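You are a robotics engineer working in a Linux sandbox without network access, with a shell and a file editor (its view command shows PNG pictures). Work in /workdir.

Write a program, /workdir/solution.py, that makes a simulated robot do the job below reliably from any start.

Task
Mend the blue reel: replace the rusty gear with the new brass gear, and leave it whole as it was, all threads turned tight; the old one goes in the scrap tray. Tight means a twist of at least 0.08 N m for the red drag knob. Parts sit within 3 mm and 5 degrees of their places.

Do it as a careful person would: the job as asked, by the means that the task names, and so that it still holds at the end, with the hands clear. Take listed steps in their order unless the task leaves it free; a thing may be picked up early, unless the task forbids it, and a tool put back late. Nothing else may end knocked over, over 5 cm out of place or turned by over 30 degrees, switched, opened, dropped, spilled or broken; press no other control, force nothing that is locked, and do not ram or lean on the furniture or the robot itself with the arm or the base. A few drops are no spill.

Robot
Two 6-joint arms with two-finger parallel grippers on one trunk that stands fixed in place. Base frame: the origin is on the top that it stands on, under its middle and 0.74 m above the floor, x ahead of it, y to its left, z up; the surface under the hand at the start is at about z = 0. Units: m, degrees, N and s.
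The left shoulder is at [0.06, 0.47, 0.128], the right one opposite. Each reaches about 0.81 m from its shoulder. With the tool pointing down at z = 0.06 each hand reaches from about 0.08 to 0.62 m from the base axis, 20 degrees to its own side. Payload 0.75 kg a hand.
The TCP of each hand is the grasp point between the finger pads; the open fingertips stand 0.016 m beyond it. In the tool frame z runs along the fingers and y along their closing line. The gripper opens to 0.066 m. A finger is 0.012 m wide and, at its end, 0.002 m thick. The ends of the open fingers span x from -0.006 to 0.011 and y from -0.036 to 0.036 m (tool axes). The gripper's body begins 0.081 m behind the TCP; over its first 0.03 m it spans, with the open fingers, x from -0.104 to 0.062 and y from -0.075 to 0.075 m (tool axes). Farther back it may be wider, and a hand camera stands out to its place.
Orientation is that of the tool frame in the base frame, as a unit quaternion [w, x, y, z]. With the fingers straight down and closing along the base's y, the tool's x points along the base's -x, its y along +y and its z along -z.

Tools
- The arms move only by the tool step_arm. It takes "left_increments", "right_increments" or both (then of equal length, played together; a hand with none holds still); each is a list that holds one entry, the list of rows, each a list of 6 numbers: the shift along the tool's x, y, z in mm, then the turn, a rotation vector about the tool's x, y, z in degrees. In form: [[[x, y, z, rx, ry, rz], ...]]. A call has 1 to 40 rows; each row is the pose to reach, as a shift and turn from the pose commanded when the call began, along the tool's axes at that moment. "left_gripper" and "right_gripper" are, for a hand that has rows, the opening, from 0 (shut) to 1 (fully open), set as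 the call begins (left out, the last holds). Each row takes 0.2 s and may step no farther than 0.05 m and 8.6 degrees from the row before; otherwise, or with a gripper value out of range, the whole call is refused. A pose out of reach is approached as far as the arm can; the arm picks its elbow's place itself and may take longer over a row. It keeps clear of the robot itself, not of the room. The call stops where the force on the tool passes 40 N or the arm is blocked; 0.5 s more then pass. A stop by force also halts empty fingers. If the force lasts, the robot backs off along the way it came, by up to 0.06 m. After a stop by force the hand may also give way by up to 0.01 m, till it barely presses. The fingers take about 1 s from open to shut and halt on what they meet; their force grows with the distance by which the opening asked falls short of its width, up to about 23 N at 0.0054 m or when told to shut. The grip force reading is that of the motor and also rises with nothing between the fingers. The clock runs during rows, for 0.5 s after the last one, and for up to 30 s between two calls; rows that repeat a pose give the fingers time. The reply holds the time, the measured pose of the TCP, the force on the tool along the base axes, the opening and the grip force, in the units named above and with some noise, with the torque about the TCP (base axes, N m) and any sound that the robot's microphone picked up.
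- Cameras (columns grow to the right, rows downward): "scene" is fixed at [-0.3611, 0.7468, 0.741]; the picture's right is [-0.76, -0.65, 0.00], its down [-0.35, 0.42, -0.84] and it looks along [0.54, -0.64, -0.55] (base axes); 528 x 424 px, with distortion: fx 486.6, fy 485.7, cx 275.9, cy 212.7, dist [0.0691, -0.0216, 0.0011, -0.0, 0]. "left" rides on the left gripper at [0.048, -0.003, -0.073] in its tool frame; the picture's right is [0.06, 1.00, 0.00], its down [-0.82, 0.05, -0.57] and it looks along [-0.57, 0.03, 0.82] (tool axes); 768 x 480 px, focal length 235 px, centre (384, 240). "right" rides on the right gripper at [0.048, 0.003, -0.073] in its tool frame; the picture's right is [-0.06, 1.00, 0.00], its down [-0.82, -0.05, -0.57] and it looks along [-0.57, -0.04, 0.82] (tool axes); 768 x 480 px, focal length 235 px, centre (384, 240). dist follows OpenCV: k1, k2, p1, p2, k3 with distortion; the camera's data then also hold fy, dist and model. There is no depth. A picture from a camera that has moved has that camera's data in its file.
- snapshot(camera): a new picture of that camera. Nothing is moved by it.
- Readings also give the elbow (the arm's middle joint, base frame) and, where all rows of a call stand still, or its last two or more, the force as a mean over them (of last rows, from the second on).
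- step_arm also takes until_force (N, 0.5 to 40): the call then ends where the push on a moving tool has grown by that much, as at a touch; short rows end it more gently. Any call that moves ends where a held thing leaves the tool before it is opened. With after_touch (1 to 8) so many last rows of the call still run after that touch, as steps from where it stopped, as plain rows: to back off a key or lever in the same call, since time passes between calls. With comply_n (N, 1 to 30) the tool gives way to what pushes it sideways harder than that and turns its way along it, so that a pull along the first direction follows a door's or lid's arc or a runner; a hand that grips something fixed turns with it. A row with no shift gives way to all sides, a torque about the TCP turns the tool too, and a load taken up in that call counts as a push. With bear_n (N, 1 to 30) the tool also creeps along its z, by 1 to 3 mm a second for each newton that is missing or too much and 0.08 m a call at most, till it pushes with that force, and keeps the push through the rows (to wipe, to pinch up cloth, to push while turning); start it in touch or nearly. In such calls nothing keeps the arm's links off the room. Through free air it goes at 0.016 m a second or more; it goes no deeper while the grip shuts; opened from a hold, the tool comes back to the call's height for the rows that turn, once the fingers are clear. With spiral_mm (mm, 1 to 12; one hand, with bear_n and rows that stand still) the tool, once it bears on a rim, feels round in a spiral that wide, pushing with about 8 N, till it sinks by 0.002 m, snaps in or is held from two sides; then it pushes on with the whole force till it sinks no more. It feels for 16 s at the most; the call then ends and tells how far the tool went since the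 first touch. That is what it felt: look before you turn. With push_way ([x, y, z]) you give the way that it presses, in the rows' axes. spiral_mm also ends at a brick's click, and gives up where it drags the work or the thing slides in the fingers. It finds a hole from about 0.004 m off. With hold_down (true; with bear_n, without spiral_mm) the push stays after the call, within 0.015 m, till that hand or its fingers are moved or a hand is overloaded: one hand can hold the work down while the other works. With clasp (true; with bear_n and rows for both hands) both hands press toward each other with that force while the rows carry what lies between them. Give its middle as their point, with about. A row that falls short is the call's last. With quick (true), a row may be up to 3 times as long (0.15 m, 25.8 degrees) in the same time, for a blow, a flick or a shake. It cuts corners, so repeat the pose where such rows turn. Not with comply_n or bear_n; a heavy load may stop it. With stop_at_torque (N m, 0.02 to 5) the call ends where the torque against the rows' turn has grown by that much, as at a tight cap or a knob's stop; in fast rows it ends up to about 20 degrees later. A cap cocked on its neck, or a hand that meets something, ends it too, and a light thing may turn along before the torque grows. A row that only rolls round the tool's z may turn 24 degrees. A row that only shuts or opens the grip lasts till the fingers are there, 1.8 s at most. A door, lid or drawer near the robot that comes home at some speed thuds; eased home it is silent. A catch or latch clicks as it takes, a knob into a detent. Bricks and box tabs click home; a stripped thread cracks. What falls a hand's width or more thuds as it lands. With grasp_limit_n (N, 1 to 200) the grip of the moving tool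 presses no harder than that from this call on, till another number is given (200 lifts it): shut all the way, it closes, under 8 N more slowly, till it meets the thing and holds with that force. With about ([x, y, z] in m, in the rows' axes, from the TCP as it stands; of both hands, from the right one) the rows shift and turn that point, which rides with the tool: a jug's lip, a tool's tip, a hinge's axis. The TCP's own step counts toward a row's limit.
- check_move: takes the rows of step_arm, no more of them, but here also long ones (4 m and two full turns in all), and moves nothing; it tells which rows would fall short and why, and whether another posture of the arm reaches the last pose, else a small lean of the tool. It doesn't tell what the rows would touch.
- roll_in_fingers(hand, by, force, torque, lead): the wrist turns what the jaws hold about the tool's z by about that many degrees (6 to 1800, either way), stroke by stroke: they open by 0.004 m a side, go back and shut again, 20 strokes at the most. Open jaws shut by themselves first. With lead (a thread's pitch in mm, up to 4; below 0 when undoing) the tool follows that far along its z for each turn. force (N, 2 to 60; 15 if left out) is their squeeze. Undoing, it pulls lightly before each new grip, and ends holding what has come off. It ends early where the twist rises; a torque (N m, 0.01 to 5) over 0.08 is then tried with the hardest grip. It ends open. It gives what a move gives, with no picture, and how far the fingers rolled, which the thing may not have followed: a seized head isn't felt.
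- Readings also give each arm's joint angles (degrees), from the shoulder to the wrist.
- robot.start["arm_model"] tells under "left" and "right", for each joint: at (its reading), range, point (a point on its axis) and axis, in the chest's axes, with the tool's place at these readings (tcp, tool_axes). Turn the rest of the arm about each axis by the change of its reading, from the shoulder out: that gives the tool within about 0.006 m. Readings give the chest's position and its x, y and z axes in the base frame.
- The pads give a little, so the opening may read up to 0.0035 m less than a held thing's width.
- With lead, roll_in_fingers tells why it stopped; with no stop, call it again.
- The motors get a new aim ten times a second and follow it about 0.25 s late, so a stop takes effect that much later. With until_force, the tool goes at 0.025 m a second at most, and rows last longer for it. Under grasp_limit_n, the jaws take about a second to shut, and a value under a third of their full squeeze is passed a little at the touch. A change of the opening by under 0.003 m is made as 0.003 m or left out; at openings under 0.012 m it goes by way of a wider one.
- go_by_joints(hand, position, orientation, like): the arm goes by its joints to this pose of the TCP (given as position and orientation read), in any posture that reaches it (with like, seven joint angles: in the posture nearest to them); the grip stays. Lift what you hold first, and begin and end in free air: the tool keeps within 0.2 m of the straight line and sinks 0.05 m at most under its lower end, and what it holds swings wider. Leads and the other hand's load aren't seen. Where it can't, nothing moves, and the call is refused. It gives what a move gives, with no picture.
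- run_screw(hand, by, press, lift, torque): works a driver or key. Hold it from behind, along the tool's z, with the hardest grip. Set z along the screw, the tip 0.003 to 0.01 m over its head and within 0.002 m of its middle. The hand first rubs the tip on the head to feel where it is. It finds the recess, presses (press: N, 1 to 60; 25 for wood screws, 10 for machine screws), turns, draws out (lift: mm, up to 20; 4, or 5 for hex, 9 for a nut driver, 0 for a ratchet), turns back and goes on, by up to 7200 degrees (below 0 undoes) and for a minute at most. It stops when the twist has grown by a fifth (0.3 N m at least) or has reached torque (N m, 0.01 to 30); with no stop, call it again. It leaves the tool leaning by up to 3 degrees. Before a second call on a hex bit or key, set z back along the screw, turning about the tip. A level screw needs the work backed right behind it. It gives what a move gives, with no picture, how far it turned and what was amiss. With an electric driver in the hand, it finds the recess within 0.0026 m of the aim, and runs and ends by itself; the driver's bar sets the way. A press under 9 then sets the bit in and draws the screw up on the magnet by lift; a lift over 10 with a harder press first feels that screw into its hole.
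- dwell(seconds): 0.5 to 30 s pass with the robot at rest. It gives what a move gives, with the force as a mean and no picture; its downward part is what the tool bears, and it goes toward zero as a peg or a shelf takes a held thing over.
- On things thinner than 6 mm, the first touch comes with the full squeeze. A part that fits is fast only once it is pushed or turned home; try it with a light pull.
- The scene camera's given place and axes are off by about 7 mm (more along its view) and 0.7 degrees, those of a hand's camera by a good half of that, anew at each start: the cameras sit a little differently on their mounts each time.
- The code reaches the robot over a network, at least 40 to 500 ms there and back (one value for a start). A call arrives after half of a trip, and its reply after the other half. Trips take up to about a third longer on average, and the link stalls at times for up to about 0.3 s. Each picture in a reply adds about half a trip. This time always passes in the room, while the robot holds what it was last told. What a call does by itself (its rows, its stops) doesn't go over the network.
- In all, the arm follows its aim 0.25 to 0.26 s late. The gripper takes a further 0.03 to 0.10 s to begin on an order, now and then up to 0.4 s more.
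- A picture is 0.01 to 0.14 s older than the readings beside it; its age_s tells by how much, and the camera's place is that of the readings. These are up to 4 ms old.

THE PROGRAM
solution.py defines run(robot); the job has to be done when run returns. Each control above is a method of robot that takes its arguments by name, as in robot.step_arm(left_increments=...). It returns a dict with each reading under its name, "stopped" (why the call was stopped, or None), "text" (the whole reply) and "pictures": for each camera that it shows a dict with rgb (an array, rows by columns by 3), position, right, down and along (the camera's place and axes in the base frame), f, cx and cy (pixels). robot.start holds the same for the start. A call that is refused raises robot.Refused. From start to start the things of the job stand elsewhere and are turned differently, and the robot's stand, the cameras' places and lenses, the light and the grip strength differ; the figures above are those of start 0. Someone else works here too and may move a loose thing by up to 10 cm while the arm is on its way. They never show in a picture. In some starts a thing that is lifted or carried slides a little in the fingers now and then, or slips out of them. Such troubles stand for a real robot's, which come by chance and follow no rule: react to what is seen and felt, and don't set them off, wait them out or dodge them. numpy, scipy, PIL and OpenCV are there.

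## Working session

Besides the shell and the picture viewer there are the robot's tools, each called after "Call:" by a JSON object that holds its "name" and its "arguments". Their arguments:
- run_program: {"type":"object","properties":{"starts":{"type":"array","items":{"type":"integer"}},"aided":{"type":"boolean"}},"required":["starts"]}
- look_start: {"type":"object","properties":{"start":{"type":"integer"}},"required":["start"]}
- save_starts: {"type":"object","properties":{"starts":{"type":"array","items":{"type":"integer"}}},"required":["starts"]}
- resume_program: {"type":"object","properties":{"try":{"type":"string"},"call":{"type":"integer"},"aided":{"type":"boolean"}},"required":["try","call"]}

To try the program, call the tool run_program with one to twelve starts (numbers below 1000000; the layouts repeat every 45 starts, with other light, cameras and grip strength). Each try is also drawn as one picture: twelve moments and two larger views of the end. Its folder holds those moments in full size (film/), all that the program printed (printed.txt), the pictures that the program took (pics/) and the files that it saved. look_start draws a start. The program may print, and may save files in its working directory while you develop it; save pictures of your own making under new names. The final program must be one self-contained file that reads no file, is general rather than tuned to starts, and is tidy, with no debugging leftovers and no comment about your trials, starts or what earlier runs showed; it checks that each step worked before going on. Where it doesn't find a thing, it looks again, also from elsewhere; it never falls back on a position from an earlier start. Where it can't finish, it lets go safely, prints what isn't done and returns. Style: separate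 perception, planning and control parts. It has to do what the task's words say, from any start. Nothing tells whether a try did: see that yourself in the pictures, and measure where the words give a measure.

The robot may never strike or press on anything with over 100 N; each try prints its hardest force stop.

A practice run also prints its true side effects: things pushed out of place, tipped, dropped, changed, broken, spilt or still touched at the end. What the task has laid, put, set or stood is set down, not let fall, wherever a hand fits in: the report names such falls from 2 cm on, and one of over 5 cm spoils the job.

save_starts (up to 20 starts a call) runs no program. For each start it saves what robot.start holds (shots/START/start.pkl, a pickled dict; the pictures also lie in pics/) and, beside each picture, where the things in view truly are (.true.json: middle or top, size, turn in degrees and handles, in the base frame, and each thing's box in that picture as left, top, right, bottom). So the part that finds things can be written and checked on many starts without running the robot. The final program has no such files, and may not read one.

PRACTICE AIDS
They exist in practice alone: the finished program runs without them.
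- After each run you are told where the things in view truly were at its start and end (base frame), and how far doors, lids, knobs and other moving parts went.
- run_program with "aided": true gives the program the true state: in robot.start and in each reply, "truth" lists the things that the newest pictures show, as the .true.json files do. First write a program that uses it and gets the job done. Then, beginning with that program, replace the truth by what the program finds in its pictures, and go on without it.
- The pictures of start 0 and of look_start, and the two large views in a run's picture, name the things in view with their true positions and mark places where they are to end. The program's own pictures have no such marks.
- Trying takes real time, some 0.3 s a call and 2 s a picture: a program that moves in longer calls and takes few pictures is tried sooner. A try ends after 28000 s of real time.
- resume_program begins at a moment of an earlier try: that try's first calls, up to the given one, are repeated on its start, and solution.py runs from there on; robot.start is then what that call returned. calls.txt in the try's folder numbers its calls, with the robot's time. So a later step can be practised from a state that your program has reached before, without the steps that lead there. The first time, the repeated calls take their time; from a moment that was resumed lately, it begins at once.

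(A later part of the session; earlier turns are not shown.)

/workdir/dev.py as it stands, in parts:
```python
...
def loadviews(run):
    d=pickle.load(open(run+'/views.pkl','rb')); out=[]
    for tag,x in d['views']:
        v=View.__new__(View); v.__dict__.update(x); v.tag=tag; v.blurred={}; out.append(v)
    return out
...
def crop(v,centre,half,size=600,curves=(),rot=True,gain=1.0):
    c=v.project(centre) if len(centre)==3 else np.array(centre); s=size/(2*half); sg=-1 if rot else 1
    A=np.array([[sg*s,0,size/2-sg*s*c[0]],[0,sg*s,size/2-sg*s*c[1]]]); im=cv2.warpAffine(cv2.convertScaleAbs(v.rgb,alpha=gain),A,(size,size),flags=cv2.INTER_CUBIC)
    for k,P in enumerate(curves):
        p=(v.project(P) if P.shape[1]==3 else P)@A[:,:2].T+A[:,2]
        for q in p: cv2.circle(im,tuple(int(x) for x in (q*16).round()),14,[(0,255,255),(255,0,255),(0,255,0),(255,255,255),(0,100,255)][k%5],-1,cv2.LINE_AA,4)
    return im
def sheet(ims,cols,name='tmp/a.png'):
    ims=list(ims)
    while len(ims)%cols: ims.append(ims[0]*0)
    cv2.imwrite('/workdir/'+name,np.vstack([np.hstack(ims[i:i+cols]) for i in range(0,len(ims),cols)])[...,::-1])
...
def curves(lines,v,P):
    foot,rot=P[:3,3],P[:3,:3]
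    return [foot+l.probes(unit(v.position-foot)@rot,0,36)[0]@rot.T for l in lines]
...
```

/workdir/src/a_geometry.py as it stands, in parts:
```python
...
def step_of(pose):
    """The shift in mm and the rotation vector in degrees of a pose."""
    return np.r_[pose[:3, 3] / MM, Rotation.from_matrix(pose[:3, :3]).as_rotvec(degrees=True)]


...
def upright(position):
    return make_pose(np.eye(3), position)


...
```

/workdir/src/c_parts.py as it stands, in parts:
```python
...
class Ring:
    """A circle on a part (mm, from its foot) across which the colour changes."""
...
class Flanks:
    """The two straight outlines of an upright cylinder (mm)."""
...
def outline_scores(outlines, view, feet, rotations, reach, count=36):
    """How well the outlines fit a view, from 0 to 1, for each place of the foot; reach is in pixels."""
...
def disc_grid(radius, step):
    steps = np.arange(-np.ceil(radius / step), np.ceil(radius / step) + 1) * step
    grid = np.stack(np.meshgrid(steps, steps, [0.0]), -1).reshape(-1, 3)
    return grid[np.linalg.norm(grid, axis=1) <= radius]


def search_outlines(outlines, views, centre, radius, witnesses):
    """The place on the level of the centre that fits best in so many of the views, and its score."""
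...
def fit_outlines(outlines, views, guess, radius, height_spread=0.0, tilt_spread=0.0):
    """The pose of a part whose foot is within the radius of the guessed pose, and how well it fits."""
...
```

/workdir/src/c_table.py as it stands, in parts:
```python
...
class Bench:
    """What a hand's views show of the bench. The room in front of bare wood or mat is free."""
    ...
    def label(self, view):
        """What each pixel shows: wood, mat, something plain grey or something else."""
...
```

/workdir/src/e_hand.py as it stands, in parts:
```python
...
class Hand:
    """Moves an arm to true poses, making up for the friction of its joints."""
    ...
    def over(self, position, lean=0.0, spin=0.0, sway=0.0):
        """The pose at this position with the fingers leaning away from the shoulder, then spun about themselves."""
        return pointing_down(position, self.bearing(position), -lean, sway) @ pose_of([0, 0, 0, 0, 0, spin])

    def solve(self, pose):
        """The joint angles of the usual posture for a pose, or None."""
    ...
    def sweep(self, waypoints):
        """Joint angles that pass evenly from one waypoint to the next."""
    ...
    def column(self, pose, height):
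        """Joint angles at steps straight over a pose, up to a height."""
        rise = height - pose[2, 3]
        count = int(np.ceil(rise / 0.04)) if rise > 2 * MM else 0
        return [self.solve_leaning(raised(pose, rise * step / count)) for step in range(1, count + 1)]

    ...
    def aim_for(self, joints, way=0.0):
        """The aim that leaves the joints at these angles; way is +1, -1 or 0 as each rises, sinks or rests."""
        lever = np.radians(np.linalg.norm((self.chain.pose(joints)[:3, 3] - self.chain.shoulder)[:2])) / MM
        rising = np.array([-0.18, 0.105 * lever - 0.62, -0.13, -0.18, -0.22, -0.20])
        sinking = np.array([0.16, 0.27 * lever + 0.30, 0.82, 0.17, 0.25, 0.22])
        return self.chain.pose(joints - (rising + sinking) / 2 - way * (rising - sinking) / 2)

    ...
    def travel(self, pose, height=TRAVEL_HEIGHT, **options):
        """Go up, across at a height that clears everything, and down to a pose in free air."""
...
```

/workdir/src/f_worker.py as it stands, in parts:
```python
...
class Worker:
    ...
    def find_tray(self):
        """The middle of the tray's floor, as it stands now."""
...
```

```bash
cd /workdir && cat > tmp/s3.py <<'E'
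exec(open('/workdir/dev.py').read())
WARM=np.array([.6,.2,-.8,0])
LM={'nut':(Ring(5.75,-62,WARM),),'rusty':(Ring(11.5,-52,WARM,ragged=.9),),'brass':(Ring(12,-52,WARM,ragged=.9),),
    'bear':(Ring(6.1,-41,RED,thin=True),),'spool':(Ring(28.2,-11.7,YELLOW,side=-1),),'knob':(Ring(18.8,-10,RED,side=1),Ring(18.8,-6,RED,side=-1))}
TIP=(Flanks(2.8,-10,-2,GREY),Flanks(2.8,-10,-2),Ring(2.4,-0.7,GREY,side=-1),Ring(2.4,-0.7,side=-1))
for run in sys.argv[1:]:
    V=loadviews(run); d=pickle.load(open(run+'/views.pkl','rb')); tips={}
    for tag,ids,a,r in d['fits']:
        side=V[ids[0]].tag.split()[0]
        if tag=='survey' and len(ids)==4: tips[side]=r[0][:3,3]+.011*UP
        if ('measure_shaft' in tag or 'measure_knob' in tag) and len(ids)==3:
            vs=[V[i] for i in ids]; tip=tips[side]; out=[]
            F={k:fit_outlines(o,vs,upright(tip),.008) for k,o in LM.items()}
            k=max(F,key=lambda k:F[k][1]); t,sc=fit_outlines(TIP,vs,F[k][0],.003); t1,_=fit_outlines(TIP,vs[-1:],t,.001)
            h=fit_outlines(LM[k],vs,F[k][0],.003,.003)[0]
            print(run[-7:],ids[0],' '.join(f'{k} {f[1]:.2f}' for k,f in F.items()),'|',k,((F[k][0][:3,3]-tip)*1e3).round(1)[:2],'h %.1f'%((h[2,3]-tip[2])*1e3),'tip',((t[:3,3]-tip)*1e3).round(1)[:2],'%.2f'%sc,((t1-t)[:2,3]*1e3).round(1))
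E
python3 tmp/s3.py runs/019_start*
```

```text
_start0 21 nut 0.11 rusty 0.11 brass 0.12 bear -0.02 spool 0.42 knob 0.51 | knob [-0.   0.3] h 0.4 tip [-3.8 -2.7] 0.17 [-0.  -0.1]
_start0 24 nut 0.08 rusty 0.09 brass 0.10 bear -0.03 spool 0.38 knob 0.29 | spool [-0.5 -0.3] h 1.4 tip [-1.6 -0. ] 0.15 [0.  0.2]
_start0 27 nut 0.06 rusty 0.13 brass 0.12 bear -0.01 spool 0.46 knob 0.01 | spool [-0.2 -1.1] h 0.7 tip [ 0.2 -0.1] 0.59 [-0.   0.1]
_start0 30 nut 0.21 rusty 0.55 brass 0.59 bear 0.10 spool 0.05 knob 0.02 | brass [-0.4 -1. ] h -1.5 tip [-0.3 -0.2] 0.29 [-0.6  0.3]
start13 21 nut 0.08 rusty 0.12 brass 0.13 bear -0.02 spool 0.46 knob 0.55 | knob [-0.1  0.1] h -0.2 tip [-1.7 -1.2] 0.12 [-0.8  1.4]
start13 24 nut 0.07 rusty 0.10 brass 0.09 bear -0.03 spool 0.45 knob 0.27 | spool [-0.4 -0.8] h 0.3 tip [-4.   1.5] 0.18 [-0.1  0.2]
start13 27 nut 0.07 rusty 0.13 brass 0.12 bear -0.01 spool 0.47 knob 0.01 | spool [-0.4 -0.8] h -0.6 tip [-0.4 -0.3] 0.58 [-0.1 -0.1]
start13 30 nut 0.18 rusty 0.56 brass 0.61 bear 0.15 spool 0.04 knob 0.04 | brass [ 0.1 -0.6] h -1.1 tip [-0.7 -0.6] 0.37 [-0.1 -0.2]
start13 33 nut 0.17 rusty 0.61 brass 0.64 bear -0.01 spool 0.04 knob 0.03 | brass [ 0.2 -1.3] h -2.4 tip [-0.3 -0.7] 0.38 [-0.3 -0.1]
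start13 37 nut 0.53 rusty 0.12 brass 0.10 bear -0.02 spool 0.04 knob 0.04 | nut [ 0.1 -0.7] h -0.3 tip [ 0.1 -0.3] 0.40 [-0.1  0.5]
start44 21 nut 0.09 rusty 0.18 brass 0.15 bear -0.03 spool 0.41 knob 0.51 | knob [0. 0.] h -0.6 tip [-1.5  1. ] 0.12 [0.1 0.1]
start44 24 nut 0.11 rusty 0.17 brass 0.15 bear -0.04 spool 0.34 knob 0.35 | knob [1.2 1.7] h 5.2 tip [-2.7  0.3] 0.18 [-0.   0.1]
start44 27 nut 0.07 rusty 0.14 brass 0.14 bear -0.01 spool 0.45 knob 0.01 | spool [ 1.4 -1.4] h -0.1 tip [ 1.4 -0.5] 0.54 [-0.2 -0.4]
start44 30 nut 0.24 rusty 0.51 brass 0.56 bear 0.05 spool 0.06 knob 0.03 | brass [ 0.2 -1.7] h -3.4 tip [ 0.  -0.7] 0.39 [-0.1 -0.3]
start44 33 nut 0.22 rusty 0.57 brass 0.61 bear -0.03 spool 0.06 knob 0.04 | brass [-0.  -1.2] h -4.2 tip [ 0.1 -0.7] 0.40 [-0.4 -0.2]
start44 37 nut 0.46 rusty 0.16 brass 0.12 bear -0.02 spool 0.04 knob 0.02 | nut [ 0.  -0.2] h -2.2 tip [ 0.1 -0.1] 0.41 [-0.4  0.4]
start44 46 nut 0.27 rusty 0.68 brass 0.71 bear -0.03 spool 0.06 knob 0.03 | brass [ 0.4 -1.3] h -1.5 tip [ 0.1 -0.3] 0.38 [-0.5 -0.3]
start44 53 nut 0.29 rusty 0.60 brass 0.65 bear 0.05 spool 0.07 knob 0.03 | brass [ 0.2 -0.9] h 0.3 tip [-0.1 -0.5] 0.36 [-0.3 -0.4]
start44 60 nut 0.07 rusty 0.14 brass 0.13 bear -0.01 spool 0.46 knob 0.00 | spool [ 0.2 -1.6] h -0.1 tip [ 0.2 -0. ] 0.54 [-0. -0.]
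_start5 21 nut 0.13 rusty 0.14 brass 0.14 bear -0.02 spool 0.43 knob 0.53 | knob [0.  0.1] h -0.1 tip [-3.4 -2.8] 0.17 [-0.  -0.1]
_start5 24 nut 0.11 rusty 0.09 brass 0.12 bear -0.03 spool 0.38 knob 0.32 | spool [-0.8 -0.8] h 0.7 tip [-1.  -0.9] 0.16 [ 0. -0.]
_start5 27 nut 0.08 rusty 0.16 brass 0.16 bear -0.01 spool 0.46 knob 0.04 | spool [-0.4 -1.5] h -1.1 tip [-0.4 -0.4] 0.61 [-0.  -0.3]
_start5 30 nut 0.23 rusty 0.56 brass 0.61 bear 0.13 spool 0.03 knob 0.04 | brass [ 0.1 -1.1] h -1.7 tip [-0.3 -0.5] 0.41 [-0.2  0. ]
_start5 33 nut 0.20 rusty 0.59 brass 0.62 bear -0.02 spool 0.03 knob 0.03 | brass [-0.6 -1.4] h -3.2 tip [-0.7 -0.5] 0.40 [-0.   0.2]
_start5 37 nut 0.53 rusty 0.13 brass 0.11 bear -0.02 spool 0.03 knob 0.05 | nut [-0.4 -0.1] h -0.3 tip [ 0.3 -0.2] 0.47 [-0.4  0.7]
_start5 49 nut 0.28 rusty 0.70 brass 0.72 bear -0.02 spool 0.04 knob 0.05 | brass [ 0.3 -0.5] h -1.2 tip [-0.3  0.1] 0.41 [-0.2 -0.2]
_start5 56 nut 0.26 rusty 0.64 brass 0.69 bear 0.16 spool 0.03 knob 0.05 | brass [ 0.  -0.7] h 1.5 tip [-0.3 -0.3] 0.42 [-0.2  0. ]
_start5 63 nut 0.07 rusty 0.16 brass 0.15 bear -0.01 spool 0.47 knob 0.02 | spool [ 0.1 -0.8] h -0.8 tip [-0.4 -0.2] 0.61 [-0.  -0.2]
_start5 70 nut 0.09 rusty 0.13 brass 0.13 bear -0.02 spool 0.47 knob 0.54 | knob [-0.3  0.3] h -0.1 tip [-2.2 -0.9] 0.14 [0.1 2.1]
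```

```bash
cd /workdir && cat > tmp/s4.py <<'E'
exec(open('/workdir/dev.py').read())
TIP=(Flanks(2.8,-10,-2,GREY),Flanks(2.8,-10,-2),Ring(2.4,-0.7,GREY,side=-1),Ring(2.4,-0.7,side=-1))
WARM=np.array([.6,.2,-.8,0])
for run,ids in (('0',30),('13',30),('44',30),('44',53),('5',30),('5',56),('5',33),('5',49),('44',46)):
    run='runs/019_start'+run
    V=loadviews(run); d=pickle.load(open(run+'/views.pkl','rb'))
    tip=[r[0][:3,3]+.011*UP for tag,i,a,r in d['fits'] if tag=='survey' and len(i)==4][0]
    vs=V[ids:ids+3]; g=disc_grid(.002,.0004); out=[]
    for name,mk,rs,hs in (('red',lambda r,h:(Ring(r,h,RED,thin=True),),np.arange(5,7.1,.3),np.arange(-45,-37,.5)),('rim',lambda r,h:(Ring(r,h,GREY),),np.arange(7,10,.25),np.arange(-48,-38,1.)),('teeth',lambda r,h:(Ring(r,h,WARM,ragged=.9),),np.arange(11,13.5,.25),np.arange(-58,-49,1.))):
        R=[(np.mean([outline_scores(mk(r,h),v,tip+g,np.eye(3)[None],1.0) for v in vs],0),r,h) for r in rs for h in hs]
        b=max(R,key=lambda e:e[0].max()); out.append(f'{name} {b[0].max():.2f} r{b[1]:.1f} h{b[2]:.1f} {(g[b[0].argmax()]*1e3).round(1)[:2]}')
    print(run[-7:],ids,*out,sep=' | ')
E
python3 tmp/s4.py
```

```text
_start0 | 30 | red 0.15 r5.9 h-42.0 [-0.4 -0.4] | rim 0.34 r9.0 h-42.0 [ 0.  -0.4] | teeth 0.62 r12.8 h-56.0 [0. 0.]
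start13 | 30 | red 0.22 r5.9 h-41.5 [ 0.4 -0.4] | rim 0.38 r8.8 h-43.0 [ 0.4 -0.4] | teeth 0.62 r12.5 h-55.0 [0.4 0. ]
start44 | 30 | red 0.11 r5.9 h-43.0 [ 0.4 -0.8] | rim 0.38 r9.5 h-46.0 [ 0.4 -0.4] | teeth 0.61 r13.0 h-58.0 [0.8 0. ]
start44 | 53 | red 0.11 r5.9 h-43.5 [0.4 0. ] | rim 0.47 r9.2 h-45.0 [0.4 0. ] | teeth 0.69 r13.0 h-55.0 [ 0.4 -0.4]
_start5 | 30 | red 0.23 r5.9 h-42.0 [ 0.4 -0.4] | rim 0.35 r8.8 h-42.0 [ 0.4 -0.4] | teeth 0.63 r12.8 h-56.0 [0.4 0. ]
_start5 | 56 | red 0.23 r5.9 h-41.0 [ 0.  -0.8] | rim 0.43 r8.8 h-42.0 [ 0.  -0.4] | teeth 0.71 r12.8 h-53.0 [ 0.4 -0.8]
_start5 | 33 | red -0.01 r5.0 h-40.0 [0.  0.4] | rim 0.09 r7.0 h-48.0 [-0.8 -1.6] | teeth 0.67 r12.8 h-58.0 [0. 0.]
_start5 | 49 | red -0.02 r5.9 h-45.0 [-0.8 -1.6] | rim 0.17 r7.0 h-48.0 [ 1.2 -0.4] | teeth 0.74 r12.8 h-55.0 [0.4 0.4]
start44 | 46 | red -0.03 r5.0 h-44.5 [-1.2 -1.6] | rim 0.10 r7.0 h-39.0 [-0.8  1.6] | teeth 0.74 r13.0 h-56.0 [0.8 0. ]
```

```bash
cd /workdir && cat > solution.py <<'E'
exec(open('/workdir/dev.py').read())
def run(robot):
    f=open('log.txt','w')
    H=Hand(robot,'left'); H.travel(H.over((0.24,0.36,0.28),-10))
    shown=0
    for r in (0.12,0.14,0.16,0.18,0.2,0.22):
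        for lean in (-15,0,22):
            out=''
            for spin in (-150,-90,-45,0,45,90,150):
                P=H.over(np.r_[H.chain.shoulder[:2]+r*np.array([np.cos(-1.1),np.sin(-1.1)]),0.018],lean,spin)
                j=H.solve(P)
                if j is None: out+=' -'; continue
                try: way=[H.joints]+H.column(P,.25)[::-1]+[j]
                except Trouble: out+=' c'; continue
                path=H.sweep(way); path=path[::-1][::3][::-1]
                rep=robot.check_move(left_increments=[[step_of(inv(H.aim)@H.aim_for(q)).tolist() for q in path]])
                bad='short' in rep['text']
                out+=' X' if bad else ' o'
                if shown<2 and bad or (r==.22 and lean==0 and spin==0): shown+=1; print(len(path),{k:v for k,v in rep.items() if k not in('pictures',)},file=f)
            print(r,lean,out,file=f)
E
```

```text
(no output)
```

Call:
{"name": "run_program", "arguments": {"starts": [0]}}

```text
start 0: the program ran to its end; ended at 38 s after 128 calls; force stops 0; side effects: none; picture: runs/020_start0/film.png
truly, at the start (base frame, m): brass gear middle [0.072, 0.263, 0.01], turned 79.0 degrees; gold spool middle [0.155, -0.05, 0.133], turned -90.0 degrees; red drag knob middle [0.155, -0.05, 0.169], turned -90.0 degrees; surf scrap top [0.137, -0.219, 0.004], turned -108.0 degrees; leaflet middle [0.417, -0.247, 0.133], turned -88.0 degrees; blue reel middle [0.169, -0.029, 0.091], turned -90.0 degrees; scrap tray middle [0.137, -0.219, 0.011], turned -108.0 degrees; reel cradle middle [0.155, -0.05, 0.02], turned -90.0 degrees
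truly, at the end (base frame, m): brass gear middle [0.072, 0.263, 0.01], turned 79.0 degrees; gold spool middle [0.155, -0.05, 0.133], turned -90.0 degrees; red drag knob middle [0.155, -0.05, 0.169], turned -90.0 degrees; surf scrap top [0.137, -0.219, 0.004], turned -108.0 degrees; leaflet middle [0.417, -0.247, 0.133], turned -88.0 degrees; blue reel middle [0.169, -0.029, 0.091], turned -90.0 degrees; scrap tray middle [0.137, -0.219, 0.011], turned -108.0 degrees; service mat middle [0.126, 0.213, 0.002], turned -88.0 degrees; reel cradle middle [0.155, -0.05, 0.02], turned -90.0 degrees
```

```bash
cd /workdir && cut -c1-900 runs/020_start0/log.txt; echo "exec(open('/workdir/tracer.py').read())" > solution.py
```

```text
13 {'stopped': None, 'text': "left hand would fall short: row 11, 12, 13 (row 11: the arm would meet the robot's body; short by 0.027 m and 0.0 degrees; no clear posture reaches the last pose from here; it does with the tool turned by [11.0, 10.0, 1.0] degrees about the base axes)", 'left hand would fall short': "row 11, 12, 13 (row 11: the arm would meet the robot's body; short by 0.027 m and 0.0 degrees; no clear posture reaches the last pose from here; it does with the tool turned by [11.0, 10.0, 1.0] degrees about the base axes)"}
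10 {'stopped': None, 'text': "left hand would fall short: row 8, 9, 10 (row 8: the arm would meet the robot's body; short by 0.026 m and 0.0 degrees; no clear posture reaches the last pose from here)", 'left hand would fall short': "row 8, 9, 10 (row 8: the arm would meet the robot's body; short by 0.026 m and 0.0 degrees; no clear posture reaches the last pose from here)"}
0.12 -15  X X X X X X X
0.12 0  X X X X X X X
0.12 22  X X X X X X X
0.14 -15  o X X o X X X
0.14 0  X X X o X X X
0.14 22  X X X X X X X
0.16 -15  o o o o o o X
0.16 0  o X X o o X X
0.16 22  X X X X X X X
0.18 -15  o o o o o o X
0.18 0  o o o o o o X
0.18 22  X X X X X X X
0.2 -15  o o o o o o X
0.2 0  o o o o o o X
0.2 22  X X X o o X X
0.22 -15  o o o o o o X
6 {'stopped': None, 'text': 'every row is in reach', 'every row is in reach': ''}
0.22 0  o o o o o o X
0.22 22  X o o o o o X
```

```bash
cd /workdir && cat > tmp/s5.py <<'E'
exec(open('/workdir/dev.py').read())
ims=[]
for n in (5,13,44):
    run=f'runs/019_start{n}'; V=loadviews(run); B=Bench(V[:10],np.zeros((1,3)))
    v=[v for v in V if 'find_tray' in v.tag][0]; t=[t for t in v.truth if t['name']=='scrap tray'][0]
    a=B.find_tray(V[:10],BENCH_MIDDLE,.4,np.array([.155,-.05,0])); b=B.find_tray([v],a[0],.12,np.array([.155,-.05,0]))
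    print(n,t['centre'],a,b)
    pal=np.array([[0,0,0],[200,120,50],[0,200,0],[255,255,255],[255,0,255]],np.uint8)
    ims+=[v.rgb[:360,84:684],pal[B.label(v)][:360,84:684]]
sheet(ims,2)
E
python3 tmp/s5.py
```

```text
5 [0.086, -0.231, 0.011] (array([ 0.088, -0.23 ,  0.006]), np.float32(0.7593899)) (array([ 0.081, -0.243,  0.006]), np.float32(0.67914546))
13 [0.129, -0.238, 0.011] (array([ 0.136, -0.239,  0.006]), np.float32(0.73498255)) (array([ 0.135, -0.252,  0.006]), np.float32(0.5493744))
44 [0.161, -0.214, 0.011] (array([ 0.169, -0.215,  0.006]), np.float32(0.70142967)) (array([ 0.168, -0.222,  0.006]), np.float32(0.70002955))
```

View /workdir/tmp/a.png

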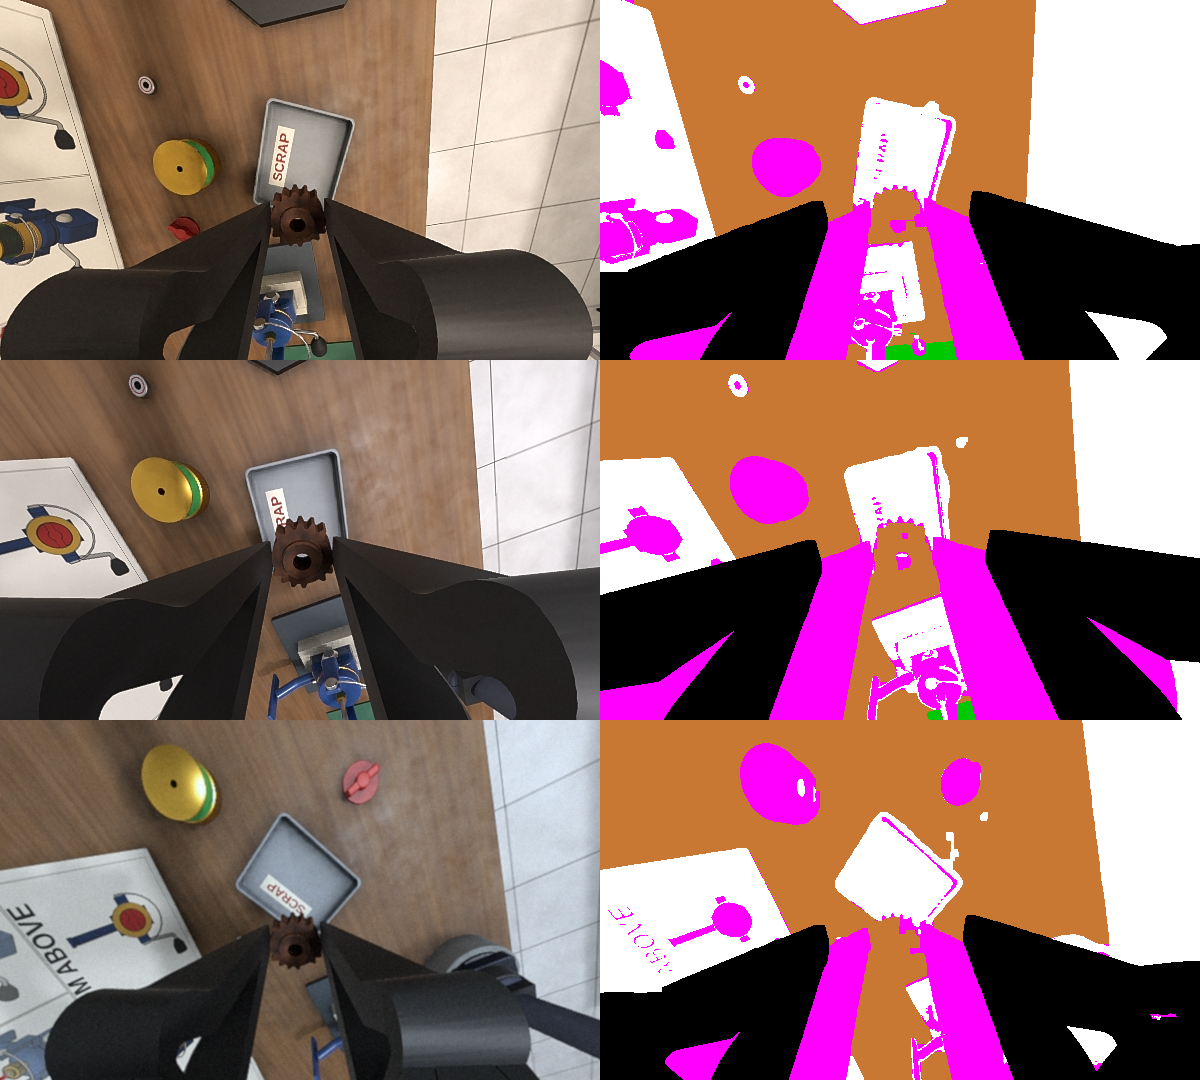

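```bash
cd /workdir && cat > tmp/s6.py <<'E'
exec(open('/workdir/dev.py').read())
O={'old':BEARING.outlines,'new':(Ring(8.7,7,GREY),Ring(3.1,8,DARK),Ring(5.9,8,RED,thin=True)),'new2':(Ring(8.5,7.5,GREY,side=-1),Ring(8.5,7.5,side=-1,weight=.5),Ring(3.1,8,DARK),Ring(5.9,8,RED,thin=True))}
ims=[]
for n,ids,held,far in ((5,(52,53,54),55,36),(44,(49,50,51),52,36)):
    run=f'runs/019_start{n}'; V=loadviews(run); d=pickle.load(open(run+'/views.pkl','rb'))
    F={tuple(i):(a,r) for t,i,a,r in d['fits']}
    P=F[ids][1][0]; H=F[(held,)][1][0]; print(n,P[:3,3]*1e3,H[:3,3]*1e3)
    for k,o in O.items():
        p,s=fit_outlines(o,[V[i] for i in ids],P,.012,.003); h,sh=fit_outlines(o,[V[held]],H,.007)
        f,sf=search_outlines(o,[V[far]],P[:3,3],.13,1); w,sw=search_outlines(o,V[:6],P[:3,3],.2,2); e,se=fit_outlines(o,[V[i] for i in ids],upright(P[:3,3]+[.025,0,0]),.008,.003)
        print('  ',k,((p-P)[:3,3]*1e3).round(1),'%.2f'%s,'held',((h-H)[:3,3]*1e3).round(1),'%.2f'%sh,'far',((f-P[:3,3])*1e3).round(),'%.2f'%sf,'absent far %.2f near %.2f'%(sw,se))
    ims+=[crop(V[ids[2]],P[:3,3],30,300,curves(O['new'],V[ids[2]],P)),crop(V[held],H[:3,3],50,300,curves(O['new'],V[held],H)),crop(V[far],P[:3,3],30,300)]
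    ids={5:(66,67,68),44:(63,64,65)}[n]; P=F[ids][1][0]; ims.append(crop(V[ids[2]],P[:3,3],50,300,curves(KNOB.outlines,V[ids[2]],P)))
sheet(ims,4)
E
python3 tmp/s6.py
```

```text
5 [ 240.2098 -339.5989    1.7483] [154.019  -47.6143 190.2304]
   old [-0. -0.  0.] 0.40 held [-0.  0. -0.] 0.42 far [124.  36.   0.] 0.20 absent far 0.20 near 0.02
   new [-0.  -0.1  0.2] 0.59 held [ 0.   0.1 -0. ] 0.31 far [0. 0. 0.] 0.46 absent far 0.25 near 0.02
   new2 [-0.  -0.1  0.2] 0.60 held [-0.  -0.1  0. ] 0.35 far [0. 0. 0.] 0.49 absent far 0.30 near 0.03
44 [ 275.4903 -181.4433    2.5785] [163.5582  -2.2449 189.5614]
   old [ 0.  0. -0.] 0.23 held [ 0. -0. -0.] 0.26 far [ 82. -36.   0.] 0.18 absent far 0.21 near 0.03
   new [ 0.  -0.3  0.7] 0.43 held [ 0.  -0.1 -0. ] 0.23 far [-66.  46.   0.] 0.21 absent far 0.24 near 0.03
   new2 [-0.  -0.4  1.2] 0.46 held [-0.  -0.1  0. ] 0.32 far [-64.  40.   0.] 0.33 absent far 0.27 near 0.04
```

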